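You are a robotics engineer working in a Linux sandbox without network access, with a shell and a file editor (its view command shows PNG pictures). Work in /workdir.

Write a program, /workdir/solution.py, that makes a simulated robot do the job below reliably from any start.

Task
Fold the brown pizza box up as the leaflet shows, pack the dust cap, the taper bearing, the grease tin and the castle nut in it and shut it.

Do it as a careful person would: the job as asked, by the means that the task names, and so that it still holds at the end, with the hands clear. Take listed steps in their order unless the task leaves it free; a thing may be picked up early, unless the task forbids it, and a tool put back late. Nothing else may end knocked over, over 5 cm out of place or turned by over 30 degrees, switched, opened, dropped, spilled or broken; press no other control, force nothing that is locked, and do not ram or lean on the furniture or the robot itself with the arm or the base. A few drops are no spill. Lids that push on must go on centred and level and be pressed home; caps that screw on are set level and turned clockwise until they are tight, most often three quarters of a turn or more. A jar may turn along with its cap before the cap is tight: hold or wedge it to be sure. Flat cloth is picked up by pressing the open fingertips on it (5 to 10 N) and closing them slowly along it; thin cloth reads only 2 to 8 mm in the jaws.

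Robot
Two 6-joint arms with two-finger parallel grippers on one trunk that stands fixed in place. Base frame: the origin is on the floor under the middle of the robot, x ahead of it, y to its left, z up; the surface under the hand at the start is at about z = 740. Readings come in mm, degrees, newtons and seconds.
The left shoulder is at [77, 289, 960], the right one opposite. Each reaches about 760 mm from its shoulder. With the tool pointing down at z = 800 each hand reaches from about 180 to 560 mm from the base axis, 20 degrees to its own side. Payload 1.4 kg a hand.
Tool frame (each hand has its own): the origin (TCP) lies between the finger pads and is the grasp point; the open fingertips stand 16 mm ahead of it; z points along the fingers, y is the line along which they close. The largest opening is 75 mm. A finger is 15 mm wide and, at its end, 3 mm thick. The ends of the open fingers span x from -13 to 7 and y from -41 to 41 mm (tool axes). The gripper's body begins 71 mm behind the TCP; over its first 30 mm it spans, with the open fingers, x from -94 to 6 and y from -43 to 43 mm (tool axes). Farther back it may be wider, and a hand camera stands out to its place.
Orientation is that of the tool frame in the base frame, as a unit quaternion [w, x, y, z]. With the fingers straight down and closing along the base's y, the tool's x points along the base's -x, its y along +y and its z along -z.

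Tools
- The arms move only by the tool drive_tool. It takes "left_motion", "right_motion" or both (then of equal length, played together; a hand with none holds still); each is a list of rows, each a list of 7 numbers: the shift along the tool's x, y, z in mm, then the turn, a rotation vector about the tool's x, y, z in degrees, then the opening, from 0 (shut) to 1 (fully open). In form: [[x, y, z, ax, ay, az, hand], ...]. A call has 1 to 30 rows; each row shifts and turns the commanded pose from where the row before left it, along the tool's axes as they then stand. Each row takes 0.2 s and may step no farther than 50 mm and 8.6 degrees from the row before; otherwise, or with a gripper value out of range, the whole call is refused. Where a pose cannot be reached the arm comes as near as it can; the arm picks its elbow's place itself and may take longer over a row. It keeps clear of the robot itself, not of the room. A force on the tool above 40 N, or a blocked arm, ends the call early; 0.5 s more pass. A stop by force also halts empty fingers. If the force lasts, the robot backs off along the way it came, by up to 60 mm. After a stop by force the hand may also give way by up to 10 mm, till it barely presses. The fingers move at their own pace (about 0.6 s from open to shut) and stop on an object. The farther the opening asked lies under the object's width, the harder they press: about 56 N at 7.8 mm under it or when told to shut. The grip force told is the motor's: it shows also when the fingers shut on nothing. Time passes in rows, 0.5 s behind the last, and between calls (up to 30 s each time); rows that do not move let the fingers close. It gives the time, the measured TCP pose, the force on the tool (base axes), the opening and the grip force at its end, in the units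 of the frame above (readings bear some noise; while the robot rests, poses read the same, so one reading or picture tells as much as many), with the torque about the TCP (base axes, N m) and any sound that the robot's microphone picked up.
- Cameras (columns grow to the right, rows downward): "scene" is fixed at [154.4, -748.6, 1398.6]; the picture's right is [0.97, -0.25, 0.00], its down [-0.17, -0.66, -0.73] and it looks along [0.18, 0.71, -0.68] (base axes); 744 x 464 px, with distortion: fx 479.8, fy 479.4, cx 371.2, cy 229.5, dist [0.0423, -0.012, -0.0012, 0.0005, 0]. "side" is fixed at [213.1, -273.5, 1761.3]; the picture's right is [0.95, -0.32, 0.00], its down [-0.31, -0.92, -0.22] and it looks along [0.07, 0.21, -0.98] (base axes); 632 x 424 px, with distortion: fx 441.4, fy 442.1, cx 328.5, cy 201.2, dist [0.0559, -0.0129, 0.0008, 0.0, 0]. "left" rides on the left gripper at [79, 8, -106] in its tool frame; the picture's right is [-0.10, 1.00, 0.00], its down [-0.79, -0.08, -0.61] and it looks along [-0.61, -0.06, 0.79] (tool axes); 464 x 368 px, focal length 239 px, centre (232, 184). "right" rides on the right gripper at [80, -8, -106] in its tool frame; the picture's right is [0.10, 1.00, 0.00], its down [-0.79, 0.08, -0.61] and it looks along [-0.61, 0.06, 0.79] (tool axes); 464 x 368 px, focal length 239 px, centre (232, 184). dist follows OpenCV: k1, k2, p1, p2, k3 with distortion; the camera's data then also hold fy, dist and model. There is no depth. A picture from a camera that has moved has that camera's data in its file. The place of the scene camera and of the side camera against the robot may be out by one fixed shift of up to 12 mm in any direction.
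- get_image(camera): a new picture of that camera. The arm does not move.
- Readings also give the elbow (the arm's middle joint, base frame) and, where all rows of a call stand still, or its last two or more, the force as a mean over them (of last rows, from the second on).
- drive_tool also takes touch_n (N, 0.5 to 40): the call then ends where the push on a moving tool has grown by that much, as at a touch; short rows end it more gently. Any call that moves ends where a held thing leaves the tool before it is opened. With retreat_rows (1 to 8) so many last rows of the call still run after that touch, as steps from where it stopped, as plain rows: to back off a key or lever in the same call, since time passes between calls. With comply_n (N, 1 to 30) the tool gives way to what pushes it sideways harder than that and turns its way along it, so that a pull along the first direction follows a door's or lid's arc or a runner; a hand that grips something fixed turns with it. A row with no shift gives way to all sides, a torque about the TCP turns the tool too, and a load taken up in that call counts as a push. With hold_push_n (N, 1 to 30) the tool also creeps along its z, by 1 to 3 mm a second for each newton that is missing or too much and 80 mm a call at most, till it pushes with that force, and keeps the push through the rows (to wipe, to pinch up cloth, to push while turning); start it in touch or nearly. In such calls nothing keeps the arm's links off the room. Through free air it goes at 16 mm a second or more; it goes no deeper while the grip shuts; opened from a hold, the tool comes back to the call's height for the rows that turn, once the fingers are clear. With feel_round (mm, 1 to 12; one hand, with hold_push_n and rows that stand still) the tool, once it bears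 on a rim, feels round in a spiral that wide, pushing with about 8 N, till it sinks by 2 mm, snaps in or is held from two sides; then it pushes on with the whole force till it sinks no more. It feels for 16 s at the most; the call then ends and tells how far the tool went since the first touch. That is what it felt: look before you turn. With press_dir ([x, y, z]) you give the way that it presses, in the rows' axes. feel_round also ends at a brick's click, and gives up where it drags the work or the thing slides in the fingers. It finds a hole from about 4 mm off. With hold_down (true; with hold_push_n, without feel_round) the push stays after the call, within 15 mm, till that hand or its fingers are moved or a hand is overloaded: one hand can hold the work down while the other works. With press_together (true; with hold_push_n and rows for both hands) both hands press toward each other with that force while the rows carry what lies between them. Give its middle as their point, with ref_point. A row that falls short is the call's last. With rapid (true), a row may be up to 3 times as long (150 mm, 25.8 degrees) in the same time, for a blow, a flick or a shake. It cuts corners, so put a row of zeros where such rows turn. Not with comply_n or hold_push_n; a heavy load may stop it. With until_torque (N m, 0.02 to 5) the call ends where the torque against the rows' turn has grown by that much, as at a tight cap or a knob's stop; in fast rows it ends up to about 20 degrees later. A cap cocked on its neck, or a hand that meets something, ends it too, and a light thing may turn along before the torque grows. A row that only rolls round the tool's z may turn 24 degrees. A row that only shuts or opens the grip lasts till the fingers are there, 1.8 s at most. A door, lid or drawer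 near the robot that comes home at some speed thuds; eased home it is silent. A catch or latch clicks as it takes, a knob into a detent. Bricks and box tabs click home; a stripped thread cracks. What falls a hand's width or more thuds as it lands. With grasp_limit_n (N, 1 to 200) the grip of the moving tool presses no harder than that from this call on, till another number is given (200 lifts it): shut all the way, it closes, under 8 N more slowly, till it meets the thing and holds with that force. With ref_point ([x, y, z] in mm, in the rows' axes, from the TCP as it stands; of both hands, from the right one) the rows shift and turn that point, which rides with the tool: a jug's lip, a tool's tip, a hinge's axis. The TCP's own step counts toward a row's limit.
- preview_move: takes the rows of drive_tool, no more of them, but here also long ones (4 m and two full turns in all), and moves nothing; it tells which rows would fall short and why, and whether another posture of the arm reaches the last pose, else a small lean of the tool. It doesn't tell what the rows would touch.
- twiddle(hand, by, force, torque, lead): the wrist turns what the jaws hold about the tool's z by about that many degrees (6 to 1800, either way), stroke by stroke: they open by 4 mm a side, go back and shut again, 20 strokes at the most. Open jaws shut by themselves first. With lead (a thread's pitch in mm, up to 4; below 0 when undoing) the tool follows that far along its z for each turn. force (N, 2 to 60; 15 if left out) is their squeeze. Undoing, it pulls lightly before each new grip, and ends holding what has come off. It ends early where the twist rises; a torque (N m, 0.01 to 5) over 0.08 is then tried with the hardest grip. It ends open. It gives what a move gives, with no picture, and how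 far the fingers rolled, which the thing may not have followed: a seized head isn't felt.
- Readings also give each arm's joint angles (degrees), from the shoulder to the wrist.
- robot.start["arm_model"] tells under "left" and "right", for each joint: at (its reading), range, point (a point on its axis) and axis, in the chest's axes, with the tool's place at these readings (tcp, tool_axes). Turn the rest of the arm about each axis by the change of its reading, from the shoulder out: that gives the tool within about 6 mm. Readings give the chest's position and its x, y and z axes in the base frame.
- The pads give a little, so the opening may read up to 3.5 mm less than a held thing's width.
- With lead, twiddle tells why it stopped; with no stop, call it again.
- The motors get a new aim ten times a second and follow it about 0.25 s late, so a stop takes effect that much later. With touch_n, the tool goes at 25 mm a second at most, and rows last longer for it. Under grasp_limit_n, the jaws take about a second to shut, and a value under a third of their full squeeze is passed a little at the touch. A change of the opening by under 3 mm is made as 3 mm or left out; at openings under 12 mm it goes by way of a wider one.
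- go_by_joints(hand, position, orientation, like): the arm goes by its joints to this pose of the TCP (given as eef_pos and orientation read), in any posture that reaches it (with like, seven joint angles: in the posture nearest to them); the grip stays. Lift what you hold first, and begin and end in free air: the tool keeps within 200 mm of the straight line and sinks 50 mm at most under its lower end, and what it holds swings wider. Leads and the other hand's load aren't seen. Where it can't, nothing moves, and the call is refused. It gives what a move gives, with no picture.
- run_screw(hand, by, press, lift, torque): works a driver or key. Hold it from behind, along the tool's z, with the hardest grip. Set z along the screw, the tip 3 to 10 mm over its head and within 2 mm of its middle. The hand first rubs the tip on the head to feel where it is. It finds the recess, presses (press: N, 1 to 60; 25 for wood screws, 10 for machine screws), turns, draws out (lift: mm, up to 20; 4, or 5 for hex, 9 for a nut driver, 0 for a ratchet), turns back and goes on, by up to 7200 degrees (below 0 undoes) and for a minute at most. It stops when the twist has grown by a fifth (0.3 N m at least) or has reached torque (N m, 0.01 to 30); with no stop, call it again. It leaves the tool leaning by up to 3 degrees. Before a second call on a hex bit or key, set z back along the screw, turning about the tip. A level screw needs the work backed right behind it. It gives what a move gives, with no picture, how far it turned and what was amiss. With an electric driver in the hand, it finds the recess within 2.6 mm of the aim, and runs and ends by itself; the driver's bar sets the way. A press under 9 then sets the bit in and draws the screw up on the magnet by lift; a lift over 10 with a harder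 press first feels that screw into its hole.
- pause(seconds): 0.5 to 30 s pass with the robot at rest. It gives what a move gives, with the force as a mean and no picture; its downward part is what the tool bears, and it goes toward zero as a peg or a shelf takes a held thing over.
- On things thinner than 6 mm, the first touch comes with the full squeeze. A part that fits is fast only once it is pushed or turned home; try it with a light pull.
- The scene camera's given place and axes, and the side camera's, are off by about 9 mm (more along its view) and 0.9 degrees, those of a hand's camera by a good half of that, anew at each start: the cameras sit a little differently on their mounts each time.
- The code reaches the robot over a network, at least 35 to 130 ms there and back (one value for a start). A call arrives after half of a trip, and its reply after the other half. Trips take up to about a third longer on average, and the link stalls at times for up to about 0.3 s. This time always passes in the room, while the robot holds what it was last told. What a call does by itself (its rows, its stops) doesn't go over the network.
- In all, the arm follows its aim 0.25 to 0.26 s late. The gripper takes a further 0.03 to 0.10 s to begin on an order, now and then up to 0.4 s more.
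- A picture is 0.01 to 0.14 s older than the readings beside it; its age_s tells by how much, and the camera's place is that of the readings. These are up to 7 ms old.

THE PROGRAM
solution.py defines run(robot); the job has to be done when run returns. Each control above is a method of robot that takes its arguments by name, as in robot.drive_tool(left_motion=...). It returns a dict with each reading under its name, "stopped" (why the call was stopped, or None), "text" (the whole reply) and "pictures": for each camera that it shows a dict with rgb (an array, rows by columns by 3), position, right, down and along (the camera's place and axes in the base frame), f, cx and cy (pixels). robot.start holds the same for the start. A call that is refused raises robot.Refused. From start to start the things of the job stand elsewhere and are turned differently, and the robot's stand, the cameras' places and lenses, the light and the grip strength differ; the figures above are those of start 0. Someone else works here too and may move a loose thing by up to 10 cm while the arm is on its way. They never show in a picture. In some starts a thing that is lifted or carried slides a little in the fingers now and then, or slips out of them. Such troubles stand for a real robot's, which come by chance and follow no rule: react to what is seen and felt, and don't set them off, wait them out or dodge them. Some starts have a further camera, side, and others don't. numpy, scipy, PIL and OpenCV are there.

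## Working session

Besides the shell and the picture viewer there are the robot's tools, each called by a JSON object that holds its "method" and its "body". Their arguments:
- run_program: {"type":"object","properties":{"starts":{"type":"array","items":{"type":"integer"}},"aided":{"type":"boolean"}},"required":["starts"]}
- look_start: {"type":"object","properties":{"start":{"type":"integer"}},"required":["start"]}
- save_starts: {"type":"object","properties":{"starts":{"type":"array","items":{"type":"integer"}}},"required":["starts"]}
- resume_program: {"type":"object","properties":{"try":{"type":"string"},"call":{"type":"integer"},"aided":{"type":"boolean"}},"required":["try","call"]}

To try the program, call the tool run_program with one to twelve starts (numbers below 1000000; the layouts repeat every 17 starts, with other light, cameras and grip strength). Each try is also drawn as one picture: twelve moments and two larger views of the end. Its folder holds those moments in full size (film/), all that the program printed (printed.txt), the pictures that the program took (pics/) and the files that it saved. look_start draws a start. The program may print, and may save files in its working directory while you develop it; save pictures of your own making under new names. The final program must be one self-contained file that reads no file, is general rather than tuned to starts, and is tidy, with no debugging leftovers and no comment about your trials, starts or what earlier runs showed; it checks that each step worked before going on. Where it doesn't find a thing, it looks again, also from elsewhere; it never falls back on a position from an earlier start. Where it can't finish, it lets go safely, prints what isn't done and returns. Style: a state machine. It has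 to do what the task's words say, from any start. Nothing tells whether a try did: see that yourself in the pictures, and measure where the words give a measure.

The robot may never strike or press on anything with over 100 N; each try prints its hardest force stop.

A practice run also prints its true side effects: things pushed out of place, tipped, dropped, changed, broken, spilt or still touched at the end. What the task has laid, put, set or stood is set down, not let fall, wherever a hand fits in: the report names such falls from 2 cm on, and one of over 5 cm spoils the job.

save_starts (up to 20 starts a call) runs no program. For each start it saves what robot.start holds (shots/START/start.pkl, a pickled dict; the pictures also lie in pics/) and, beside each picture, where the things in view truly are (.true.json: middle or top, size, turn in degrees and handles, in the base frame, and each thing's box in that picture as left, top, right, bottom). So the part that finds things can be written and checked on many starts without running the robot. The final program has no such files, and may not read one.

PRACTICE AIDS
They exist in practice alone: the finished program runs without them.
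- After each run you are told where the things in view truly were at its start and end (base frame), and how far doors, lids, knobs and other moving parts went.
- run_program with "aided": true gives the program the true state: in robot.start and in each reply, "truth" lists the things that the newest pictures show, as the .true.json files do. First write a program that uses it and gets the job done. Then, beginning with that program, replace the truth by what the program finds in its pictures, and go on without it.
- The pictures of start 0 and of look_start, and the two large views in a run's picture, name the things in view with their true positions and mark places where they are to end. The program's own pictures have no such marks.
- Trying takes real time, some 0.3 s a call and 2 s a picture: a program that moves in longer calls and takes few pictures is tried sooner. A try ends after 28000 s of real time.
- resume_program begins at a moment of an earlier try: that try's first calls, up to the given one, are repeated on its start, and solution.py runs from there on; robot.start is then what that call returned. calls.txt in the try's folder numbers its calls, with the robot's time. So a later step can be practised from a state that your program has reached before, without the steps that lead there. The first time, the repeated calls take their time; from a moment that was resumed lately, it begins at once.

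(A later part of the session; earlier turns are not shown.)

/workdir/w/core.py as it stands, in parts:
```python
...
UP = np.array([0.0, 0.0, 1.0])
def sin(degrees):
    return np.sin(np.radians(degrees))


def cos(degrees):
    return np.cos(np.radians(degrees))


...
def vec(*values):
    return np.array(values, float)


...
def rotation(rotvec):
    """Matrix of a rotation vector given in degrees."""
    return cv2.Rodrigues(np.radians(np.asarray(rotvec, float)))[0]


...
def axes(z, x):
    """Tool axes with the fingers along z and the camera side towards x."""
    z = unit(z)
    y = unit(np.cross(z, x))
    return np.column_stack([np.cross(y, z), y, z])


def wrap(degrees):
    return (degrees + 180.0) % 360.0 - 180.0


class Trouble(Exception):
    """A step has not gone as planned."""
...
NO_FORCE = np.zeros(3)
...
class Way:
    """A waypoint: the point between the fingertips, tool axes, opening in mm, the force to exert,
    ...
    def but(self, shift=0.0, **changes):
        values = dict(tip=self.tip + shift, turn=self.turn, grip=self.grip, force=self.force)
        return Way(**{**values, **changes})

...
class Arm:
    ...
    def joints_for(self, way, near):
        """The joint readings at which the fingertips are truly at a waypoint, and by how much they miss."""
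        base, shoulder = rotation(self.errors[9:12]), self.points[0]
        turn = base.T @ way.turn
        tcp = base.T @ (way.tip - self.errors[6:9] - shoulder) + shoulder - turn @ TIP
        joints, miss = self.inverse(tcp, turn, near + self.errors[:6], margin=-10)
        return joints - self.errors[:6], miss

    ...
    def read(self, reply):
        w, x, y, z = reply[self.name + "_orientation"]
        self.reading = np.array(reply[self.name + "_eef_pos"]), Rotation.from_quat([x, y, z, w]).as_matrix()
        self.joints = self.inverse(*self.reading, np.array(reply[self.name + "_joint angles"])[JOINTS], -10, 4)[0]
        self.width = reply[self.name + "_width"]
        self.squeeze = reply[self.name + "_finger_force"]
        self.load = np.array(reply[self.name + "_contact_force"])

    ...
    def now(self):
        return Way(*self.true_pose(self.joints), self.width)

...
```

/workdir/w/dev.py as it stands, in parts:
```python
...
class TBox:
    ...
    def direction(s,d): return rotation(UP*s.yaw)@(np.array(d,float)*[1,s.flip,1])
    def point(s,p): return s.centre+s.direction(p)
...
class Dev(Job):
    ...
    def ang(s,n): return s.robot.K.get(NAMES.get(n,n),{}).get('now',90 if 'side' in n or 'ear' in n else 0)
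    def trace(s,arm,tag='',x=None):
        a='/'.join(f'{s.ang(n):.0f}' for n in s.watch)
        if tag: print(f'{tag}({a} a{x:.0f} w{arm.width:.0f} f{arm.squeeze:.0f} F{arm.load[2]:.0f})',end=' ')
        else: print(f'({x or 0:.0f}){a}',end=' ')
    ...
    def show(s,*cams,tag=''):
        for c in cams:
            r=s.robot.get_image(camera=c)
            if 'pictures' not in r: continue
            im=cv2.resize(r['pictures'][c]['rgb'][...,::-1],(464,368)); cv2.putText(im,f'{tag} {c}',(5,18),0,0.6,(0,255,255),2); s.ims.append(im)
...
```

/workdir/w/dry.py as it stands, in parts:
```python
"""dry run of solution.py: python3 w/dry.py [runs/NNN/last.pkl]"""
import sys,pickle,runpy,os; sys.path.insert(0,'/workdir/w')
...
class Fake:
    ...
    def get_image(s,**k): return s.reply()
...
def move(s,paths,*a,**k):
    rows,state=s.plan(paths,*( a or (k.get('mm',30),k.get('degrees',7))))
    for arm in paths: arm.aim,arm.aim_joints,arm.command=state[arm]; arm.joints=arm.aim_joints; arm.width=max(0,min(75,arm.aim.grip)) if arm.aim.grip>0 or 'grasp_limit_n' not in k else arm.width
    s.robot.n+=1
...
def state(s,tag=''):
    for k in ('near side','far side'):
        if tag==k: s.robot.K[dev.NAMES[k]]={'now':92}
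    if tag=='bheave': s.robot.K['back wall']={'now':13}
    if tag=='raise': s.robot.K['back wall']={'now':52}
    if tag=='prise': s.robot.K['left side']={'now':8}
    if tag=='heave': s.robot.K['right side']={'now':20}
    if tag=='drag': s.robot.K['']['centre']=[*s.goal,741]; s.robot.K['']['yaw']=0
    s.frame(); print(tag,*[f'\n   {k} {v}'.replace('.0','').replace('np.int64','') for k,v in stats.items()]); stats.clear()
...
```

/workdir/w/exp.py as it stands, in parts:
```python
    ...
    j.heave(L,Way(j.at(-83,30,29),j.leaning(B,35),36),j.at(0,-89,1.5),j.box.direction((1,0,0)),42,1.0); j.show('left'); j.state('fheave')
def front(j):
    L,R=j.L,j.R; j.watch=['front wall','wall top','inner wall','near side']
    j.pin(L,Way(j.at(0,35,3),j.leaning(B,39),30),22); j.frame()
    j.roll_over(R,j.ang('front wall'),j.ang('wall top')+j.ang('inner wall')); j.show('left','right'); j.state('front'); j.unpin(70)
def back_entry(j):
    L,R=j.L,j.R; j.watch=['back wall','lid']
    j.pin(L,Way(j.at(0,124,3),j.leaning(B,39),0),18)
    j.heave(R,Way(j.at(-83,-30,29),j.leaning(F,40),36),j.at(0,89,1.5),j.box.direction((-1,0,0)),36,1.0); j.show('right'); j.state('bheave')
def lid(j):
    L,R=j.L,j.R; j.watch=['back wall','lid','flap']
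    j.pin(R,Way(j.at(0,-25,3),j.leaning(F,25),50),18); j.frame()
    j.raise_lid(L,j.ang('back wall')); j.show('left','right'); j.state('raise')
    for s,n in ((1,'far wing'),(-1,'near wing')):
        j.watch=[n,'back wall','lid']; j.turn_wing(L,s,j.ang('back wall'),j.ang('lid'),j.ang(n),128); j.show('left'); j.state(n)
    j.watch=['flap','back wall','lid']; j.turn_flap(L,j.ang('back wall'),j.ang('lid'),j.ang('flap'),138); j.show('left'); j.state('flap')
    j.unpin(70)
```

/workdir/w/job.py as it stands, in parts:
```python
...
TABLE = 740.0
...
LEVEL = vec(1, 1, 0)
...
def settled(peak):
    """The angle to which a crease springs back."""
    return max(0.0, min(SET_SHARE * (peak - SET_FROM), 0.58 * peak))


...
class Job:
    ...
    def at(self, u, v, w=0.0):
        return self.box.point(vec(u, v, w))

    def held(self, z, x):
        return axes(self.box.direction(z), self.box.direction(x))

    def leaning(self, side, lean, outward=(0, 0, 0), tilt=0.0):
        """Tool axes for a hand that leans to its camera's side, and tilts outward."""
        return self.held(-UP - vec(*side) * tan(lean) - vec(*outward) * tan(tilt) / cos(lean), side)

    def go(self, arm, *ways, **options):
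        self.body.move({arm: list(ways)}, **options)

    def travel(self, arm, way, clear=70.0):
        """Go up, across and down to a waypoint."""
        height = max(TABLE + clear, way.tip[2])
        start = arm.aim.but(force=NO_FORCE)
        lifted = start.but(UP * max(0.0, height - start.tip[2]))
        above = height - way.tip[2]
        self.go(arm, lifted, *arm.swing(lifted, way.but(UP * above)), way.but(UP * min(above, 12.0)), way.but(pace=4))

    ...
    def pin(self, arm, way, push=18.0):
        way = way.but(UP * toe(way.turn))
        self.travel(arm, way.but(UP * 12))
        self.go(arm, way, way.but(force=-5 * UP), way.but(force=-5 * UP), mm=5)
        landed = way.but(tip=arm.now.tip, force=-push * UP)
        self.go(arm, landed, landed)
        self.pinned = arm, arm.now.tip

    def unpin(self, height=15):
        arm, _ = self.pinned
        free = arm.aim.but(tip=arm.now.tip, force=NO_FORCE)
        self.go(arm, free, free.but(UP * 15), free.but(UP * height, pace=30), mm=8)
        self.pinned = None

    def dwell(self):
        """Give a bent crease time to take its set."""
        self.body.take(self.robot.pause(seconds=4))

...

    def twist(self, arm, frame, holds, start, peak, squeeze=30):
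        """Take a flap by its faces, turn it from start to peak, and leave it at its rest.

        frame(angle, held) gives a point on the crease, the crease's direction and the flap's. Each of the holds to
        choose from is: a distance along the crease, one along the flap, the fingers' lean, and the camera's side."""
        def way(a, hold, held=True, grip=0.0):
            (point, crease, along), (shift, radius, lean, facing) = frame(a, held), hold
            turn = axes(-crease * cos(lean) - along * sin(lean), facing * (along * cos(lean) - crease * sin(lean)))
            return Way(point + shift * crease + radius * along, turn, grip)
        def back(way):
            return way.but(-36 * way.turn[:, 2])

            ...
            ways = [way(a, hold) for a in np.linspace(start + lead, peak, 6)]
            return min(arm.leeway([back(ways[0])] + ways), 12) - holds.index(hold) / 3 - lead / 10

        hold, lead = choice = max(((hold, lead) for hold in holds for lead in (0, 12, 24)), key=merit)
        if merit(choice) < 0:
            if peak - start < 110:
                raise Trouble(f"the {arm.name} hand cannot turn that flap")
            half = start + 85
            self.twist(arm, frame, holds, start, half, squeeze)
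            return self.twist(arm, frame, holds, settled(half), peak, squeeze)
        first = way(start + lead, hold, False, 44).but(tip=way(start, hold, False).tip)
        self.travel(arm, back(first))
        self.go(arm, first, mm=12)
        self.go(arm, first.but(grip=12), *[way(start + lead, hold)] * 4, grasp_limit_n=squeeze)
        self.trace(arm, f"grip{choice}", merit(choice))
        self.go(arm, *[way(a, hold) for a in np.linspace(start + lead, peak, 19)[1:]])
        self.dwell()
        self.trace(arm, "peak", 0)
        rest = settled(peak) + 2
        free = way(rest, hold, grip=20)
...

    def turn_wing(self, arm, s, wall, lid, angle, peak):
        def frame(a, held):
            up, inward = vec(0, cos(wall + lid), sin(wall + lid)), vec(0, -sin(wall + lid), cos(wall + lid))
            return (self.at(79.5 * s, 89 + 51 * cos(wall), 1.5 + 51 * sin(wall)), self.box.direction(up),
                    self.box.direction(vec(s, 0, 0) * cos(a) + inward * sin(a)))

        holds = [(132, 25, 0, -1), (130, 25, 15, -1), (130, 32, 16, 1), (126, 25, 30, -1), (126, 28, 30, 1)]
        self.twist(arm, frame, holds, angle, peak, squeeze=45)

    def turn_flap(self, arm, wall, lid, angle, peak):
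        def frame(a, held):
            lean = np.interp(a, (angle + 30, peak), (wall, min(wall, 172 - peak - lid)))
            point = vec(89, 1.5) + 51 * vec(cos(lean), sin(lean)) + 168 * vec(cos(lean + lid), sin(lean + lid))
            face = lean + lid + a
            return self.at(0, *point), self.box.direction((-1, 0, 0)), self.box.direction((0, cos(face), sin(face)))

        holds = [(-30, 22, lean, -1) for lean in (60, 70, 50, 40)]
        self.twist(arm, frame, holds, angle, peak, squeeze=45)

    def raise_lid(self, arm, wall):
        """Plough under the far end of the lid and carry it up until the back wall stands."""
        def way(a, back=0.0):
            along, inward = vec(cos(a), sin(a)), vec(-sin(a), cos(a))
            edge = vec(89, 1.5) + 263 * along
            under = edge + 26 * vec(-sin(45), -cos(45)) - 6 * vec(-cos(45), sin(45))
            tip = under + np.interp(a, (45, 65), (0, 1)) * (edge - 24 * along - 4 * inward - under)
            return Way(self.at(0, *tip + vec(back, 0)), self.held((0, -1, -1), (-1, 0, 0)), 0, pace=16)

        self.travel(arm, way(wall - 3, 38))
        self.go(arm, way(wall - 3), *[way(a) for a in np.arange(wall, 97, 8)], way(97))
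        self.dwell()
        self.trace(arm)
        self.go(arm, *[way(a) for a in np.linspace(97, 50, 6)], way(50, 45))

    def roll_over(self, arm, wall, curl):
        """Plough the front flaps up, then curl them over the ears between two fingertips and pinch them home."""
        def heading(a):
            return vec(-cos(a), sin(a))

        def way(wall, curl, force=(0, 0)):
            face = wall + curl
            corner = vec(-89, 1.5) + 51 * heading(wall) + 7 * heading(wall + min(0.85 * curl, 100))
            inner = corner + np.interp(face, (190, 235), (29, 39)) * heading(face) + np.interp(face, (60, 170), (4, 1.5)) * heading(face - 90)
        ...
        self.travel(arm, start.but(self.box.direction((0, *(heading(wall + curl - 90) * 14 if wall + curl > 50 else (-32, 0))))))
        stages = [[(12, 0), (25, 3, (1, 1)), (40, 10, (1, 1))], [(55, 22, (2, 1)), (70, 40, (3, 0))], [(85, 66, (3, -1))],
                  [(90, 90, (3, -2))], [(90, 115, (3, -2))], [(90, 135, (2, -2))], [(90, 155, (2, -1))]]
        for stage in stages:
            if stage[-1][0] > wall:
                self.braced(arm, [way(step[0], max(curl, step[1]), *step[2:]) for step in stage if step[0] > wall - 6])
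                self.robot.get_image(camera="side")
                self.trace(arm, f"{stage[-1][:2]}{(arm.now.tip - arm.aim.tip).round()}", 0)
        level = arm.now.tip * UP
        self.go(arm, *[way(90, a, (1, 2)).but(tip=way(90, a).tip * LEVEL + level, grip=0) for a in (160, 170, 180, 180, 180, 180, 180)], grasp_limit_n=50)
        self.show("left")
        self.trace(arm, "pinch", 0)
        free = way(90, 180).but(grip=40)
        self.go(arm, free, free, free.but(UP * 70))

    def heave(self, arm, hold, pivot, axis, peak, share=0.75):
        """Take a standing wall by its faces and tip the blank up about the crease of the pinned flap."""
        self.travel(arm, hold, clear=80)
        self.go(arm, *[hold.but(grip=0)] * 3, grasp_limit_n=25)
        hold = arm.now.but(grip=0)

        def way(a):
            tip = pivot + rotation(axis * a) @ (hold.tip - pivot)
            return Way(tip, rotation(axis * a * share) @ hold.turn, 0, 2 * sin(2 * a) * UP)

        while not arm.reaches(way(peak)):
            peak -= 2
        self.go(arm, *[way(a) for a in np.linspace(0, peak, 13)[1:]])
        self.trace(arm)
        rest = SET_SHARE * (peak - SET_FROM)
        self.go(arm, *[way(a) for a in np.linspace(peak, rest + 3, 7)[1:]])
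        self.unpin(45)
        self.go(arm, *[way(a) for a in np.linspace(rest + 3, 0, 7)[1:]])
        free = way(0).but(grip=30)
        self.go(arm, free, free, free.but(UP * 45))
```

{"method": "resume_program", "body": {"try": "055_start7", "call": 219, "aided": true}}

```text
start 7: the program ran to its end; ended at 413 s after 21 calls; force stops 0; side effects: none; picture: runs/056_start7/film.png
truly, at the start (base frame, mm): brown pizza box middle [433.0, -53.0, 741.0], turned 0.0 degrees; dust cap middle [291.0, -372.0, 749.0], turned -15.0 degrees; brown pizza box inside top [433.0, -51.0, 743.0], turned 0.0 degrees; taper bearing middle [398.0, -391.0, 749.0], turned -2.0 degrees; grease tin middle [548.0, 400.0, 749.0], turned -127.0 degrees; castle nut middle [306.0, 323.0, 749.0], turned 110.0 degrees; brown pizza box left front ear middle [323.0, -167.0, 741.0], turned to -0.0 degrees (shut 90.0, open 0.0); brown pizza box wall top middle [433.0, -196.0, 741.0], turned to -0.0 degrees (shut 90.0, open 0.0); brown pizza box front wall middle [433.0, -168.0, 741.0], turned to -0.0 degrees (shut 90.0, open 0.0); brown pizza box inner wall middle [432.0, -225.0, 741.0], turned to -0.0 degrees (shut 90.0, open 0.0); brown pizza box left side middle [323.0, -52.0, 741.0], turned to 0.0 degrees (shut 90.0, open 0.0); brown pizza box left back ear middle [324.0, 62.0, 741.0], turned to 0.0 degrees (shut 90.0, open 0.0); brown pizza box right front ear middle [542.0, -168.0, 741.0], turned to -0.0 degrees (shut 90.0, open 0.0); brown pizza box left lid wing middle [335.0, 175.0, 741.0], turned to 0.0 degrees (shut 90.0, open 0.0); brown pizza box back wall middle [434.0, 62.0, 741.0], turned to -0.0 degrees (shut 90.0, open 0.0); brown pizza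 box right side middle [543.0, -53.0, 741.0], turned to 0.0 degrees (shut 90.0, open 0.0)
truly, at the end (base frame, mm): brown pizza box middle [378.0, -56.0, 742.0], turned -2.0 degrees; dust cap middle [291.0, -372.0, 749.0], turned -15.0 degrees; brown pizza box inside top [378.0, -54.0, 743.0], turned -2.0 degrees; taper bearing middle [398.0, -391.0, 749.0], turned -2.0 degrees; grease tin middle [548.0, 400.0, 749.0], turned -127.0 degrees; castle nut middle [306.0, 323.0, 749.0], turned 110.0 degrees; brown pizza box wall top middle [375.0, -142.0, 793.0], turned to 80.9 degrees (shut 90.0, open 0.0); brown pizza box right back ear middle [437.0, 33.0, 766.0], turned to 79.6 degrees (shut 90.0, open 0.0); brown pizza box left back ear middle [326.0, 37.0, 766.0], turned to 79.8 degrees (shut 90.0, open 0.0); brown pizza box back wall middle [382.0, 59.0, 742.0], turned to 0.1 degrees (shut 90.0, open 0.0); brown pizza box inner wall middle [375.0, -138.0, 768.0], turned to 98.2 degrees (shut 90.0, open 0.0); brown pizza box front wall middle [375.0, -145.0, 767.0], turned to 89.5 degrees (shut 90.0, open 0.0); brown pizza box right front ear middle [429.0, -144.0, 766.0], turned to 89.6 degrees (shut 90.0, open 0.0); brown pizza box left front ear middle [321.0, -139.0, 766.0], turned to 89.6 degrees (shut 90.0, open 0.0); brown pizza box right side middle [461.0, -59.0, 767.0], turned to 91.5 degrees (shut 90.0, open 0.0); brown pizza box left side middle [295.0, -52.0, 767.0], turned to 91.5 degrees (shut 90.0, open 0.0)
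truly, parts that move: brown pizza box left front ear turns from 90 (shut) to 0 (open) degrees: -0 at the start, -0 to 90 on the way, 89.6 at the end; brown pizza box wall top turns from 90 (shut) to 0 (open) degrees: -0 at the start, -0 to 80.9 on the way, 80.9 at the end; brown pizza box front wall turns from 90 (shut) to 0 (open) degrees: -0 at the start, -0 to 90.5 on the way, 89.5 at the end; brown pizza box inner wall turns from 90 (shut) to 0 (open) degrees: -0 at the start, -0 to 110.4 on the way, 98.2 at the end; brown pizza box left side turns from 90 (shut) to 0 (open) degrees: 0 at the start, 0 to 91.8 on the way, 91.5 at the end; brown pizza box left back ear turns from 90 (shut) to 0 (open) degrees: 0 at the start, 0 to 87.9 on the way, 79.8 at the end; brown pizza box right front ear turns from 90 (shut) to 0 (open) degrees: -0 at the start, -0 to 90 on the way, 89.6 at the end; brown pizza box left lid wing turns from 90 (shut) to 0 (open) degrees: 0 at the start, 0 to 0 on the way, 0 at the end

# 2 go [378.0, -56.0, 742.0] -2.0 0 {'wtp': 75, 'iwl': 104, 'fwl': 90, 'rber': 80, 'lber': 80, 'lfer': 90, 'rfer': 90, 'rse': 92, 'lse': 92}
0 [89.7, 75.1, 103.8] [ 0.4 -0.1  1.2] [1. 0. 3.]
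5 [89.7, 75.1, 103.8] [ 0.6  0.7 -0.3] [-0.  1. -0.]
10 [89.6, 76.4, 102.6] [-0.7 -0.9  2.5] [ 1.  4. -2.]
  > heard: click, click
16 [89.5, 80.9, 98.2] [-3.4 -2.2  7.5] [ 1.  4. -3.]
up [89.5, 80.9, 98.2] [-0.5 -0.1 -2.6] [2. 1. 0.]

# 16 pressed [378.0, -56.0, 742.0] -2.0 0 {'wtp': 81, 'iwl': 98, 'fwl': 90, 'rber': 80, 'lber': 80, 'lfer': 90, 'rfer': 90, 'rse': 92, 'lse': 92}

# 21 end [378.0, -56.0, 742.0] -2.0 0 {'wtp': 81, 'iwl': 98, 'fwl': 90, 'rber': 80, 'lber': 80, 'lfer': 90, 'rfer': 90, 'rse': 92, 'lse': 92}
```

```bash
cd /workdir
cat w/scan.py; cat > w/scan2.py <<'EOF'
import sys; sys.path.insert(0,'/workdir/w')
from dev import *
import itertools
st,cal=pickle.load(open('/workdir/w/cal7.pkl','rb'))
L=Arm(st,'left'); R=Arm(st,'right')
def chain(arm,ways):
    j=arm.aim_joints*vec(1,1,1,1,1,0); worst=(99,'')
    for w in ways:
        j,miss=arm.joints_for(w,j); m=np.minimum(j-arm.limits[:,0],arm.limits[:,1]-j)
        x,_,z=(w.tip+HAND_BALLS[:,:3]@w.turn.T).T
        gap=(np.hypot(np.maximum(0,x-170),z-np.clip(z,800,860))-HAND_BALLS[:,3]).min()/3
        tab=(z-HAND_BALLS[:,3]-740).min()/2
        worst=min(worst,(m.min(),f'J{m.argmin()+1}'),(gap,'plat'),(tab,'tab'),(99-50*miss,'miss'))
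    return worst
B=TBox()
def wing(s,e,a,lean,facing,shift=128,radius=28):
    up,inw=vec(0,cos(e),sin(e)),vec(0,-sin(e),cos(e))
    p=B.point((79.5*s,89+51*cos(e),1.5+51*sin(e))); c=B.direction(up); al=B.direction(vec(s,0,0)*cos(a)+inw*sin(a))
    return Way(p+shift*c+radius*al,axes(-c*cos(lean)-al*sin(lean),facing*(al*cos(lean)-c*sin(lean))),0)
def flap(e,a,lean,facing,side=1,shift=0):
    p=B.point((0,89+219*cos(e),1.5+219*sin(e))); c=B.direction((-side,0,0)); al=B.direction((0,cos(e+a),sin(e+a)))
    return Way(p+shift*c+22*al,axes(-c*cos(lean)-al*sin(lean),facing*(al*cos(lean)-c*sin(lean))),0)
def back(w,d=40): return w.but(-d*w.turn[:,2])
if __name__=='__main__':
  for name,s in (('far',1),('near',-1)):
    res=[]
    for x,y,yaw,e1,(lean,facing),lead in itertools.product((350,400),(-110,-50),(-20,0,20),(36,60,85),((0,-1),(15,-1),(30,-1),(45,-1),(30,1),(45,1)),(0,20)):
        B.centre=vec(x,y,740); B.yaw=yaw
        ws=[wing(s,36+(e1-36)*t,lead+(148-lead)*t,lean,facing) for t in (0,.33,.66,1)]
        m=chain(L,[back(ws[0])]+ws); res.append((round(m[0]),m[1],x,y,yaw,e1,lean,facing,lead))
    res.sort(reverse=True); print(name); [print('  ',r) for r in res[:10]]
EOF
time python3 w/scan2.py
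```

```text
import sys; sys.path.insert(0,'/workdir/w')
from dev import *
st,cal=pickle.load(open('/workdir/w/cal7.pkl','rb'))
A={n:Arm(st,n) for n in('left','right')}
def margins(arm,ways):
    j=arm.aim_joints*vec(1,1,1,1,1,0); out=[]
    for w in ways:
        j,miss=arm.joints_for(w,j); m=np.minimum(j-arm.limits[:,0],arm.limits[:,1]-j); out.append((m.min()-50*miss,m.argmin()+1))
    return min(out)
class J(Job):
    def __init__(s,x,y,yaw): s.box=TBox(); s.box.centre=vec(x,y,TABLE); s.box.yaw=yaw
    def twist(s,arm,frame,holds,start,peak,squeeze=0):
        def way(a,hold):
            (point,crease,along),(shift,radius,lean,facing)=frame(a,True),hold
            return Way(point+shift*crease+radius*along,axes(-crease*cos(lean)-along*sin(lean),facing*(along*cos(lean)-crease*sin(lean))),0)
        res=[]
        for h in s.holds or holds:
            ways=[way(a,h) for a in np.linspace(start,peak,5)]; ways=[ways[0].but(-36*ways[0].turn[:,2])]+ways
            res.append((round(arm.leeway(ways)),h[2:],int(margins(arm,ways)[1])))
        return print(*max(res),end=' | ')
if __name__=='__main__':
  for x,y,yaw in((376,-55,0),(376,0,0),(340,0,0),(376,-55,15),(376,-55,-15),(420,-55,0)):
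    j=J(x,y,yaw)
    for wall in(53,35):
        print('\n',x,y,yaw,wall,end=': '); j.holds=[(128,28,l,f) for l in(-20,0,15,30,45) for f in(-1,1)]
        for s,a,b in((1,0,135),(1,24,135),(-1,0,135),(-1,0,80),(-1,50,135)): j.turn_wing(A['left'],s,wall,0,a,b)
        j.holds=None; j.turn_flap(A['left'],wall,0,0,138)
far
   (37, 'plat', 350, -110, 20, 60, 15, -1, 20)
   (35, 'J6', 400, -110, 20, 60, 15, -1, 20)
   (33, 'J5', 400, -110, 20, 60, 15, -1, 0)
   (33, 'J5', 350, -110, 20, 60, 15, -1, 0)
   (28, 'plat', 350, -110, 20, 60, 0, -1, 0)
   (28, 'J4', 350, -50, 20, 60, 15, -1, 20)
   (27, 'J6', 400, -110, 20, 60, 0, -1, 20)
   (27, 'J6', 400, -110, 20, 60, 0, -1, 0)
   (26, 'J4', 350, -50, 20, 60, 15, -1, 0)
   (25, 'plat', 350, -110, 20, 60, 0, -1, 20)
near
   (2, 'plat', 400, -110, 20, 60, 15, -1, 20)
   (2, 'plat', 400, -110, 20, 36, 15, -1, 20)
   (2, 'plat', 350, -110, 20, 60, 15, -1, 20)
   (2, 'plat', 350, -110, 20, 36, 15, -1, 20)
   (0, 'plat', 400, -50, 20, 60, 30, -1, 20)
   (0, 'plat', 400, -50, 20, 36, 30, -1, 20)
   (0, 'plat', 400, -110, 20, 60, 30, -1, 20)
   (0, 'plat', 400, -110, 20, 36, 30, -1, 20)
   (0, 'plat', 400, -110, 0, 36, 30, -1, 20)
   (0, 'plat', 350, -50, 20, 60, 30, -1, 20)
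real	0m28.285s
user	0m28.289s
sys	0m0.055s
```

```bash
cd /workdir; cat > /tmp/s.py <<'EOF'
import sys; sys.path.insert(0,'/workdir/w')
from scan2 import *
for a0,a1 in ((10,148),(0,95),(55,148)):
    res=[]
    for x,y,yaw,(e0,e1),(lean,facing) in itertools.product((370,430),(-110,-30),(-25,0,25),((36,36),(36,70),(70,70),(70,36)),((0,-1),(20,-1),(40,-1),(30,1),(45,1))):
        B.centre=vec(x,y,740); B.yaw=yaw
        ws=[wing(-1,e0+(e1-e0)*t,a0+(a1-a0)*t,lean,facing) for t in (0,.33,.66,1)]
        m=chain(L,[back(ws[0])]+ws); res.append((round(m[0]),m[1],x,y,yaw,e0,e1,lean,facing))
    res.sort(reverse=True); print(a0,a1); [print('  ',r) for r in res[:7]]
B.centre=vec(400,-80,740);B.yaw=0
for lean,f in((30,1),(20,-1)):
  j=L.aim_joints*vec(1,1,1,1,1,0)
  for a in (0,30,60,90,120,148):
    j,m=L.joints_for(wing(-1,36,a,lean,f),j); print(lean,f,a,j.round(),round(m))
EOF
python3 /tmp/s.py
```

```text
10 148
   (36, 'plat', 430, -110, 25, 70, 70, 0, -1)
   (34, 'plat', 370, -30, 25, 70, 70, 0, -1)
   (34, 'plat', 370, -110, 25, 70, 70, 0, -1)
   (28, 'J6', 430, -30, 25, 70, 70, 0, -1)
   (19, 'plat', 430, -30, 25, 70, 36, 20, -1)
   (19, 'plat', 430, -110, 25, 70, 36, 20, -1)
   (19, 'J4', 370, -30, 25, 70, 70, 20, -1)
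0 95
   (33, 'plat', 370, -110, 25, 70, 70, 0, -1)
   (30, 'J6', 370, -30, 25, 70, 70, 0, -1)
   (26, 'J6', 430, -110, 25, 70, 70, 0, -1)
   (25, 'J6', 430, -30, 0, 70, 36, 30, 1)
   (25, 'J6', 370, -30, 0, 70, 36, 30, 1)
   (24, 'J4', 370, -110, -25, 70, 36, 30, 1)
   (24, 'J4', 370, -110, -25, 36, 36, 30, 1)
55 148
   (35, 'J4', 430, -30, 25, 70, 70, 0, -1)
   (35, 'J4', 370, -30, 25, 70, 70, 0, -1)
   (35, 'J4', 370, -110, 25, 70, 70, 0, -1)
   (34, 'J4', 430, -110, 25, 70, 70, 0, -1)
   (31, 'J4', 370, -110, 0, 70, 70, 0, -1)
   (28, 'J4', 430, -110, 0, 70, 70, 0, -1)
   (28, 'J4', 430, -110, 0, 70, 36, 0, -1)
30 1 0 [  0.  -4. 168. -28.  46.  35.] 0
30 1 30 [  7. -12. 159.  -2.  60.  59.] 0
30 1 60 [ 11.  -6. 145.  20.  67.  82.] 0
30 1 90 [ 10.   5. 130.  40.  66. 101.] 0
30 1 120 [  8.  18. 116.  58.  62. 118.] 0
30 1 148 [  4.  30. 106.  71.  55. 128.] 11
20 -1 0 [   9.  -13.  178.  -25.   46. -128.] 57
20 -1 30 [  22.  -25.  165.    3.   60. -109.] 0
20 -1 60 [ 24. -14. 146.  21.  62. -85.] 0
20 -1 90 [ 20.   3. 126.  38.  58. -66.] 0
20 -1 120 [ 15.  20. 108.  53.  52. -50.] 0
20 -1 148 [  9.  34.  95.  65.  46. -37.] 0
```

```bash
cd /workdir; cat > /tmp/s.py <<'EOF'
import sys; sys.path.insert(0,'/workdir/w')
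from scan2 import *
def wing(s,wl,e,a,lean,facing,shift=128,radius=28):
    up,inw=vec(0,cos(e),sin(e)),vec(0,-sin(e),cos(e))
    p=B.point((79.5*s,89+51*cos(wl),1.5+51*sin(wl))); c=B.direction(up); al=B.direction(vec(s,0,0)*cos(a)+inw*sin(a))
    return Way(p+shift*c+radius*al,axes(-c*cos(lean)-al*sin(lean),facing*(al*cos(lean)-c*sin(lean))),0)
def flap(wl,e,a,lean,facing=-1,shift=0):
    p=B.point((0,89+51*cos(wl)+168*cos(e),1.5+51*sin(wl)+168*sin(e))); c=B.direction((-1,0,0)); al=B.direction((0,cos(e+a),sin(e+a)))
    return Way(p+shift*c+22*al,axes(-c*cos(lean)-al*sin(lean),facing*(al*cos(lean)-c*sin(lean))),0)
for x,y,yaw in itertools.product((376,420),(-60,),(0,12,24)):
    B.centre=vec(x,y,740); B.yaw=yaw; print(x,y,yaw)
    for e in (60,72,84):
        out=[]
        for s in (1,-1):
            res=[]
            for lean,f in ((0,-1),(15,-1),(30,-1),(30,1)):
                ws=[wing(s,48,e,148*t,lean,f) for t in (0,.33,.66,1)]
                m=chain(L,[back(ws[0],50)]+ws); res.append((round(m[0]),m[1],lean,f))
            out.append(max(res))
        res=[]
        for lean,e1 in itertools.product((50,70,90),(25,45)):
            ws=[flap(48+(min(48,e1)-48)*t,e+(e1-e)*t,108*t,lean) for t in (0,.33,.66,1)]
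            m=chain(L,[back(ws[0],40)]+ws); res.append((round(m[0]),m[1],lean,e1))
        print('   ',e,out,sorted(res)[-2:])
EOF
python3 /tmp/s.py
```

```text
376 -60 0
    60 [(-8, 'J6', 0, -1), (-4, 'J6', 30, -1)] [(20, 'J5', 50, 45), (26, 'plat', 70, 25)]
    72 [(-6, 'J4', 0, -1), (-6, 'J4', 30, -1)] [(20, 'J5', 50, 45), (26, 'plat', 70, 25)]
    84 [(-1382, 'miss', 0, -1), (-2, 'J6', 15, -1)] [(20, 'J5', 50, 45), (22, 'J4', 70, 25)]
376 -60 12
    60 [(8, 'J6', 0, -1), (16, 'J6', 15, -1)] [(4, 'J4', 90, 25), (17, 'plat', 70, 25)]
    72 [(14, 'J6', 0, -1), (18, 'J6', 15, -1)] [(4, 'J4', 90, 25), (17, 'plat', 70, 25)]
    84 [(-3, 'J4', 0, -1), (10, 'J6', 0, -1)] [(2, 'J4', 90, 25), (17, 'plat', 70, 25)]
376 -60 24
    60 [(27, 'J6', 0, -1), (23, 'plat', 0, -1)] [(2, 'J4', 90, 25), (9, 'J4', 70, 25)]
    72 [(27, 'J4', 0, -1), (30, 'J6', 0, -1)] [(2, 'J4', 90, 25), (9, 'J4', 70, 25)]
    84 [(10, 'J4', 0, -1), (21, 'J4', 0, -1)] [(2, 'J4', 90, 25), (9, 'J4', 70, 25)]
420 -60 0
    60 [(-2889, 'miss', 15, -1), (-497, 'miss', 30, -1)] [(27, 'plat', 50, 25), (33, 'J4', 70, 25)]
    72 [(-1485, 'miss', 0, -1), (-1267, 'miss', 15, -1)] [(27, 'plat', 50, 25), (32, 'J4', 70, 25)]
    84 [(-2455, 'miss', 0, -1), (-10, 'J6', 15, -1)] [(20, 'J4', 70, 25), (27, 'plat', 50, 25)]
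420 -60 12
    60 [(5, 'J6', 0, -1), (8, 'plat', 30, -1)] [(12, 'plat', 50, 25), (19, 'J4', 70, 25)]
    72 [(6, 'J4', 0, -1), (8, 'J6', 15, -1)] [(12, 'plat', 50, 25), (19, 'J4', 70, 25)]
    84 [(-1186, 'miss', 0, -1), (3, 'J6', 0, -1)] [(12, 'plat', 50, 25), (19, 'J4', 70, 25)]
420 -60 24
    60 [(23, 'J6', 0, -1), (19, 'J6', 0, -1)] [(2, 'plat', 50, 25), (8, 'J4', 70, 25)]
    72 [(22, 'J4', 0, -1), (21, 'J6', 0, -1)] [(2, 'plat', 50, 25), (8, 'J4', 70, 25)]
    84 [(0, 'J4', 0, -1), (20, 'J4', 0, -1)] [(2, 'plat', 50, 25), (8, 'J4', 70, 25)]
```

```bash
cd /workdir; python3 - <<'EOF'
s=open('w/job.py').read()
a=s.index('    def turn_wing'); b=s.index('    def roll_over')
s=s[:a]+'''    def turn_wing(self, arm, s, wall, lid, angle, peak):
        def frame(a, held):
            up, inward = vec(0, cos(wall + lid), sin(wall + lid)), vec(0, -sin(wall + lid), cos(wall + lid))
            return (self.at(79.5 * s, 89 + 51 * cos(wall), 1.5 + 51 * sin(wall)), self.box.direction(up),
                    self.box.direction(vec(s, 0, 0) * cos(a) + inward * sin(a)))

        self.twist(arm, frame, [(133, 28, 10, -1), (133, 28, 0, -1), (130, 27, 25, -1), (126, 30, 32, 1)], angle, peak, 45, 44)

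    def turn_flap(self, arm, wall, lid, angle, peak):
        def frame(a, held):
            back = np.interp(a, (angle + 10, peak), (0, 1))
            lean, slope = wall + back * (min(wall, 30) - wall), wall + lid + back * (min(wall + lid, 30) - wall - lid)
            point = vec(89, 1.5) + 51 * vec(cos(lean), sin(lean)) + 168 * vec(cos(slope), sin(slope))
            return self.at(0, *point), self.box.direction((-1, 0, 0)), self.box.direction((0, cos(slope + a), sin(slope + a)))

        self.twist(arm, frame, [(-10, 20, lean, -1) for lean in (70, 60, 80, 50)], angle, peak, 45, 48)

    def take_box(self, arm):
        """Take the folded front wall by its faces."""
        way = Way(self.at(-8, -85.7, 22), self.held(-UP, (-1, 0, 0)), 36)
        self.travel(arm, way, clear=80)
        self.go(arm, *[way.but(grip=0)] * 3, grasp_limit_n=40)
        if not 5 < arm.width < 14:
            raise Trouble("the front wall is not in the jaws")

    def slew(self, arm, goal, yaw, tilt=0.0):
        """Carry the held box to goal, turned by yaw, and tip it about its front edge."""
        turn = rotation(UP * wrap(yaw - self.box.yaw))
        flat = Way(vec(*goal, TABLE) + turn @ (self.at(-8, -85.7, 22) - self.at(0, 0)), turn @ self.held(-UP, (-1, 0, 0)), 0)
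        self.box.centre, self.box.yaw = vec(*goal, TABLE), yaw
        pivot, turn = self.at(0, -90.5), rotation(np.cross(self.box.direction((0, 1, 0)), UP) * tilt)
        self.go(arm, Way(pivot + turn @ (flat.tip - pivot), turn @ flat.turn, 0, -2 * UP), mm=12, degrees=4, carrying=True)

    def lid_way(self, angle, length, back=0.0):
        """Shut fingers under the lid's end, or against its outside, when back wall and lid are bent by angle in all."""
        wall = min(angle, 90)
        along, inward = vec(cos(angle), sin(angle)), vec(-sin(angle), cos(angle))
        edge = vec(89, 1.5) + 51 * vec(cos(wall), sin(wall)) + length * along
        under = edge - vec(14, 22.6)
        behind = edge - np.interp(angle, (70, 110), (24, length - 110)) * along - 4 * inward
        tip = under + np.interp(angle, (45, 65), (0, 1)) * (behind - under)
        return Way(self.at(0, *tip + vec(back, 0)), self.held((0, -1, -1), (-1, 0, 0)), 0, pace=16)

    def raise_lid(self, arm, holder, peak=125):
        """Tip the box so that the lid leaves the table, get under it, and carry it up until the back wall stands."""
        place = self.box.centre[:2], self.box.yaw
        self.slew(holder, *place, tilt=12)
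        self.travel(arm, self.lid_way(8, 212, 38))
        self.go(arm, self.lid_way(8, 212))
        self.slew(holder, *place)
        self.go(arm, *[self.lid_way(a, 212) for a in np.linspace(8, peak, 16)[1:]])
        self.dwell()
        self.show("side", "scene")
        self.trace(arm)
        self.go(arm, *[self.lid_way(a, 212) for a in np.linspace(peak, 62, 8)[1:]], self.lid_way(62, 212, 30))

    def seat(self, arm, v=-80):
        """Press on the wall top until its tabs click into the floor."""
        way = Way(self.at(0, v, 56), self.held(-UP, (0, -1, 0)), 60)
        self.travel(arm, way.but(UP * 4))
        self.go(arm, *[way.but(force=-push * UP) for push in (5, 10, 15, 20, 24, 28, 28, 28)])
        self.show("side")
        self.trace(arm, "seat", 0)
        self.go(arm, way, way.but(UP * 25))

'''+s[b:]
s=s.replace("def twist(self, arm, frame, holds, start, peak, squeeze=30):","def twist(self, arm, frame, holds, start, peak, squeeze=30, run_up=36):")
s=s.replace("return way.but(-36 * way.turn[:, 2])","return way.but(-run_up * way.turn[:, 2])")
s=s.replace("start, half, squeeze)","start, half, squeeze, run_up)").replace("settled(half), peak, squeeze)","settled(half), peak, squeeze, run_up)")
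a=s.index('        level = arm.now.tip * UP'); b=s.index('    def heave')
s=s[:a]+'''        level = arm.now.tip * UP
        self.go(arm, *[way(90, a, (1, 2)).but(tip=way(90, a).tip * LEVEL + level, grip=0) for a in (160, 170, 180, 180, 180, 180)], grasp_limit_n=40)
        self.trace(arm, "pinch", 0)
        self.rock(arm)

    def rock(self, arm):
        """With the front wall pinched, tilt the jaws so that the inner one drags the tabs down into their slots."""
        def way(tilt, grip=0.0, push=8.0):
            down, across = vec(-sin(tilt), -cos(tilt)), vec(cos(tilt), -sin(tilt))
            tip = vec(-90.5, 52) + 36 * down + (5 + 18 * sin(tilt)) * across
            return Way(self.at(-8, *tip), self.held((0, *down), (-1, 0, 0)), grip, -push * UP)

        self.go(arm, *[way(tilt) for tilt in (0, 6, 12, 18, 24, 24, 24)], degrees=3)
        self.show("side")
        self.trace(arm, "rock", 0)
        free = way(24, 44, 0)
        self.go(arm, free, free, free.but(UP * 50))

'''+s[b:]
open('w/job.py','w').write(s)
s=open('w/exp.py').read()
a=s.index('def front(j)')
s=s[:a]+'''def front(j):
    L,R=j.L,j.R; j.watch=['front wall','wall top','inner wall','near side']
    j.pin(L,Way(j.at(0,35,3),j.leaning(B,39),30),22); j.frame()
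    j.roll_over(R,j.ang('front wall'),j.ang('wall top')+j.ang('inner wall')); j.unpin(90); j.go(L,L.aim.but(vec(0,90,0))); j.state('front')
    j.seat(R); j.state('seat')
def lid(j):
    L,R=j.L,j.R; j.watch=['back wall','lid','flap']
    j.take_box(R); j.slew(R,(376,-60),0); j.state('take')
    j.raise_lid(L,R); j.slew(R,(376,-60),23); j.show('left','side'); j.state('raise')
    for s,n in ((1,'far wing'),(-1,'near wing')):
        j.watch=[n,'back wall','lid','flap']; j.turn_wing(L,s,j.ang('back wall'),j.ang('lid'),j.ang(n),148); j.show('left','side'); j.state(n)
    j.go(L,L.aim.but(vec(0,40,20))); j.slew(R,(390,-60),-3); j.state('slew')
    j.watch=['flap','back wall','lid']; j.turn_flap(L,j.ang('back wall'),j.ang('lid'),j.ang('flap'),112); j.show('left','side'); j.state('flap')
    free=R.aim.but(grip=36,force=NO_FORCE); j.go(R,free,free,free.but(UP*60))
'''
open('w/exp.py','w').write(s)
s=open('w/dry.py').read()
s=s.replace("if tag=='raise': s.robot.K['back wall']={'now':52}","if tag=='raise': s.robot.K['back wall']={'now':48}; s.robot.K['lid']={'now':12}\n    if tag in('take','raise','slew'): s.robot.K[''].update(centre=s.box.centre,yaw=s.box.yaw)")
s=s.replace("if arm.aim.grip>0 or 'grasp_limit_n' not in k else arm.width","if arm.aim.grip>0 else 8")
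open('w/dry.py','w').write(s)
EOF
cat > solution.py <<'EOF'
import sys; sys.path.insert(0,'/workdir/w')
from exp import *
@wrap_run
def run(j):
    j.robot.get_image(camera='side'); j.state('go'); front(j)
    if j.body.clicks or 'Fake' in str(j.robot.r): lid(j)
EOF
ls runs/049_start7/last.pkl; python3 w/dry.py runs/049_start7/last.pkl
```

```text
runs/049_start7/last.pkl
go
front 
   left {'margin': [23, (4), [271, 290, 910]], 'elbow': 100, 'plat': [87, [271, 290, 910]], 'table': [31, [377, -20, 746]], 'hands': [-7, [377, -20, 836]]} 
   right {'margin': [13, (4), [365, -149, 804]], 'elbow': 75, 'plat': [83, [364, -167, 794]], 'table': [60, [365, -149, 754]], 'hands': [12, [365, -149, 779]]}
seat 
   right {'margin': [12, (4), [365, -149, 810]], 'elbow': 75, 'plat': [108, [365, -149, 810]], 'table': [115, [363, -149, 811]], 'hands': [73, [365, -149, 810]]}
take 
   right {'margin': [28, (4), [364, -141, 820]], 'elbow': 91, 'plat': [91, [365, -140, 762]], 'table': [91, [368, -146, 762]], 'hands': [88, [367, -142, 821]]}
raise 
   right {'margin': [33, (4), [402, -142, 762]], 'elbow': 82, 'plat': [93, [368, -149, 762]], 'table': [81, [368, -150, 763]], 'hands': [160, [368, -147, 762]]} 
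   left {'margin': [19, (4), [376, 174, 951]], 'elbow': 89, 'plat': [97, [376, 273, 767]], 'table': [32, [376, 313, 756]], 'hands': [52, [376, -31, 885]]}
grip((133, 28, 10, -1), 0) 12 far wing 
   left {'margin': [19, (4), [376, 174, 951]], 'elbow': 86, 'plat': [126, [358, 125, 902]], 'table': [181, [401, 156, 895]], 'hands': [148, [389, 126, 908]]}
grip((133, 28, 10, -1), 0) 12 near wing 
   left {'margin': [25, (4), [380, 138, 950]], 'elbow': 91, 'plat': [21, [203, 73, 895]], 'table': [179, [203, 73, 895]], 'hands': [152, [312, 103, 954]]}
slew 
   left {'margin': [26, (4), [231, 114, 970]], 'elbow': 115, 'plat': [101, [231, 94, 960]], 'table': [285, [231, 94, 960]], 'hands': [183, [231, 94, 960]]} 
   right {'margin': [34, (4), [399, -142, 762]], 'elbow': 83, 'plat': [103, [378, -145, 762]], 'table': [91, [378, -145, 762]], 'hands': [204, [399, -142, 762]]}
grip((-10, 20, 70, -1), 0) 12 flap 
   left {'margin': [22, (4), [396, 169, 952]], 'elbow': 86, 'plat': [107, [414, 202, 863]], 'table': [128, [414, 202, 863]], 'hands': [110, [414, 202, 863]]}
end 
   right {'margin': [27, (4), [378, -145, 822]], 'elbow': 87, 'plat': [103, [378, -145, 762]], 'table': [91, [378, -145, 762]], 'hands': [178, [378, -145, 822]]}
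```

```bash
cd /workdir; python3 - <<'EOF'
s=open('w/job.py').read()
s=s.replace("squeeze=30, run_up=36):","squeeze=30, run_up=36, clear=70):").replace("squeeze, run_up)","squeeze, run_up, clear)").replace("self.travel(arm, back(first))","self.travel(arm, back(first), clear)")
s=s.replace("angle, peak, 45, 44)","angle, peak, 45, 44,\n                   22 + 51 * sin(wall) + 212 * sin(wall + lid))")
s=s.replace("angle, peak, 45, 48)","angle, peak, 45, 48,\n                   22 + 51 * sin(wall) + 212 * sin(wall + lid))")
s=s.replace("""        self.go(arm, free, free, free.but(UP * 50))

    def heave""","""        self.go(arm, free, free, free.but(UP * 50), way(0, 44, 0).but(self.box.direction((0, -25, 60))))

    def heave""")
open('w/job.py','w').write(s)
EOF
sed -i 's/j.unpin(90); j.go(L,L.aim.but(vec(0,90,0)))/j.unpin(70); j.go(L,L.aim.but(vec(0,90,20)))/' w/exp.py; python3 w/dry.py runs/049_start7/last.pkl | grep -v "^   right" | cut -c1-200
```

```text
go
front 
   left {'margin': [23, (4), [271, 290, 910]], 'elbow': 102, 'plat': [87, [271, 290, 910]], 'table': [31, [377, -20, 746]], 'hands': [29, [377, -20, 746]]} 
seat 
take 
raise 
   left {'margin': [19, (4), [376, 174, 951]], 'elbow': 89, 'plat': [97, [376, 273, 767]], 'table': [32, [376, 313, 756]], 'hands': [52, [376, -31, 885]]}
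grip((133, 28, 10, -1), 0) 12 far wing 
   left {'margin': [10, (4), [400, 179, 983]], 'elbow': 76, 'plat': [126, [358, 125, 902]], 'table': [181, [401, 156, 895]], 'hands': [148, [389, 126, 908]]}
grip((133, 28, 10, -1), 0) 12 near wing 
   left {'margin': [17, (4), [380, 138, 983]], 'elbow': 83, 'plat': [21, [203, 73, 895]], 'table': [179, [203, 73, 895]], 'hands': [152, [248, 68, 907]]}
slew 
   left {'margin': [26, (4), [231, 114, 970]], 'elbow': 115, 'plat': [101, [231, 94, 960]], 'table': [285, [231, 94, 960]], 'hands': [183, [231, 94, 960]]} 
grip((-10, 20, 70, -1), 0) 12 flap 
   left {'margin': [22, (4), [396, 169, 952]], 'elbow': 86, 'plat': [107, [414, 202, 863]], 'table': [128, [414, 202, 863]], 'hands': [110, [414, 202, 863]]}
end 
```

{"method": "resume_program", "body": {"try": "049_start7", "call": 147, "aided": true}}

```text
start 7: the program ran to its end; ended at 412 s after 56 calls; force stops 0; side effects: kit box front is still touched; kit box inner is still touched; picture: runs/057_start7/film.png
truly, at the start (base frame, mm): brown pizza box middle [433.0, -53.0, 741.0], turned 0.0 degrees; dust cap middle [291.0, -372.0, 749.0], turned -15.0 degrees; brown pizza box inside top [433.0, -51.0, 743.0], turned 0.0 degrees; taper bearing middle [398.0, -391.0, 749.0], turned -2.0 degrees; grease tin middle [548.0, 400.0, 749.0], turned -127.0 degrees; castle nut middle [306.0, 323.0, 749.0], turned 110.0 degrees; brown pizza box left front ear middle [323.0, -167.0, 741.0], turned to -0.0 degrees (shut 90.0, open 0.0); brown pizza box wall top middle [433.0, -196.0, 741.0], turned to -0.0 degrees (shut 90.0, open 0.0); brown pizza box front wall middle [433.0, -168.0, 741.0], turned to -0.0 degrees (shut 90.0, open 0.0); brown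 pizza box inner wall middle [432.0, -225.0, 741.0], turned to -0.0 degrees (shut 90.0, open 0.0); brown pizza box left side middle [323.0, -52.0, 741.0], turned to 0.0 degrees (shut 90.0, open 0.0); brown pizza box left back ear middle [324.0, 62.0, 741.0], turned to 0.0 degrees (shut 90.0, open 0.0); brown pizza box right front ear middle [542.0, -168.0, 741.0], turned to -0.0 degrees (shut 90.0, open 0.0); brown pizza box left lid wing middle [335.0, 175.0, 741.0], turned to 0.0 degrees (shut 90.0, open 0.0); brown pizza box back wall middle [434.0, 62.0, 741.0], turned to -0.0 degrees (shut 90.0, open 0.0); brown pizza box right side middle [543.0, -53.0, 741.0], turned to 0.0 degrees (shut 90.0, open 0.0)
truly, at the end (base frame, mm): brown pizza box middle [377.0, -60.0, 742.0], turned 22.0 degrees; dust cap middle [291.0, -372.0, 749.0], turned -15.0 degrees; brown pizza box inside top [376.0, -59.0, 743.0], turned 22.0 degrees; taper bearing middle [398.0, -391.0, 749.0], turned -2.0 degrees; grease tin middle [548.0, 400.0, 749.0], turned -127.0 degrees; castle nut middle [306.0, 323.0, 749.0], turned 110.0 degrees; brown pizza box wall top middle [410.0, -140.0, 792.0], turned to 94.0 degrees (shut 90.0, open 0.0); brown pizza box front wall middle [411.0, -143.0, 767.0], turned to 89.5 degrees (shut 90.0, open 0.0); brown pizza box inner wall middle [408.0, -137.0, 767.0], turned to 86.5 degrees (shut 90.0, open 0.0); brown pizza box left front ear middle [359.0, -160.0, 767.0], turned to 89.6 degrees (shut 90.0, open 0.0); brown pizza box left side middle [299.0, -92.0, 767.0], turned to 90.1 degrees (shut 90.0, open 0.0); brown pizza box right side middle [455.0, -28.0, 767.0], turned to 90.1 degrees (shut 90.0, open 0.0); brown pizza box right lid wing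 middle [401.0, 145.0, 844.0], turned to 1.3 degrees (shut 90.0, open 0.0); brown pizza box left back ear middle [293.0, -1.0, 767.0], turned to 88.0 degrees (shut 90.0, open 0.0); brown pizza box right back ear middle [396.0, 41.0, 767.0], turned to 88.8 degrees (shut 90.0, open 0.0); brown pizza box lid flap middle [285.0, 165.0, 924.0], turned to 1.4 degrees (shut 90.0, open 0.0)
truly, parts that move: brown pizza box left front ear turns from 90 (shut) to 0 (open) degrees: -0 at the start, -76 to 149.6 on the way, 89.6 at the end; brown pizza box wall top turns from 90 (shut) to 0 (open) degrees: -0 at the start, -0 to 98.2 on the way, 94 at the end; brown pizza box front wall turns from 90 (shut) to 0 (open) degrees: -0 at the start, -0.2 to 90.5 on the way, 89.5 at the end; brown pizza box inner wall turns from 90 (shut) to 0 (open) degrees: -0 at the start, -0 to 103.5 on the way, 86.5 at the end; brown pizza box left side turns from 90 (shut) to 0 (open) degrees: 0 at the start, 0 to 160.1 on the way, 90.1 at the end; brown pizza box left back ear turns from 90 (shut) to 0 (open) degrees: 0 at the start, -75.9 to 151.6 on the way, 88 at the end; brown pizza box right front ear turns from 90 (shut) to 0 (open) degrees: -0 at the start, -70.4 to 147.8 on the way, 89.6 at the end; brown pizza box left lid wing turns from 90 (shut) to 0 (open) degrees: 0 at the start, 0 to 0.1 on the way, 0.1 at the end

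# 2 go [376.0, -55.0, 742.0] -2.0 0 {'fwl': 16, 'lse': 90, 'lber': 88, 'lfer': 86, 'rfer': 85, 'rber': 89, 'rse': 89}
(40, 10)[-2. -1. -0.](38/6/6/90 a0 w0 f26 F-3) (70, 40)[-3.  2.  3.](82/7/6/90 a0 w37 f0 F-1) (85, 66)[-2.  1.  5.](90/34/12/90 a0 w43 f0 F3) (90, 90)[-3.  4.  4.](90/70/12/90 a0 w40 f0 F4) (90, 115)[-3.  4.  4.](90/94/12/90 a0 w37 f1 F4) (90, 135)[-4.  3.  7.](90/98/27/90 a0 w34 f1 F8) (90, 155)[-5.  3.  6.](90/98/52/90 a0 w26 f3 F6) pinch(89/88/75/90 a0 w18 f31 F-4) rock(90/77/103/90 a0 w19 f35 F16) 
# 27 front [377.0, -55.0, 742.0] -2.0 0 {'wtp': 80, 'iwl': 100, 'fwl': 90, 'lse': 90, 'lber': 88, 'lfer': 90, 'rfer': 90, 'rber': 89, 'rse': 90}
  > heard: click, click
seat(90/94/86/90 a0 w59 f0 F17) 
# 32 seat [377.0, -55.0, 742.0] -2.0 0 {'wtp': 94, 'iwl': 86, 'fwl': 90, 'lse': 90, 'lber': 88, 'lfer': 90, 'rfer': 90, 'rber': 89, 'rse': 90}

# 36 take [374.0, -57.0, 742.0] 0.0 0 {'wtp': 94, 'iwl': 87, 'fwl': 90, 'lse': 90, 'lber': 88, 'lfer': 90, 'rfer': 90, 'rber': 89, 'rse': 90}
(0)-2/31/2 
# 50 raise [377.0, -60.0, 742.0] 22.0 0 {'wtp': 94, 'iwl': 86, 'fwl': 90, 'lse': 90, 'lber': 88, 'lfer': 90, 'rfer': 90, 'bwl': -2, 'rber': 89, 'rse': 90, 'ld': 13}
  > the left forearm leant on something, up to 12 N

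ERR Trouble('stopped in row 11 (left hand): the arm was blocked (forearm on something outside); the commanded pose is now the measured one') [('run', 6), ('lid', 46), ('turn_wing', 269), ('twist', 242), ('travel', 58), ('go', 50), ('move', 28), ('move', 267)]

# 56 end [377.0, -60.0, 742.0] 22.0 0 {'wtp': 94, 'iwl': 86, 'fwl': 90, 'lse': 90, 'lber': 88, 'lfer': 90, 'rfer': 90, 'bwl': -2, 'rber': 89, 'rse': 90, 'ld': 13}
```

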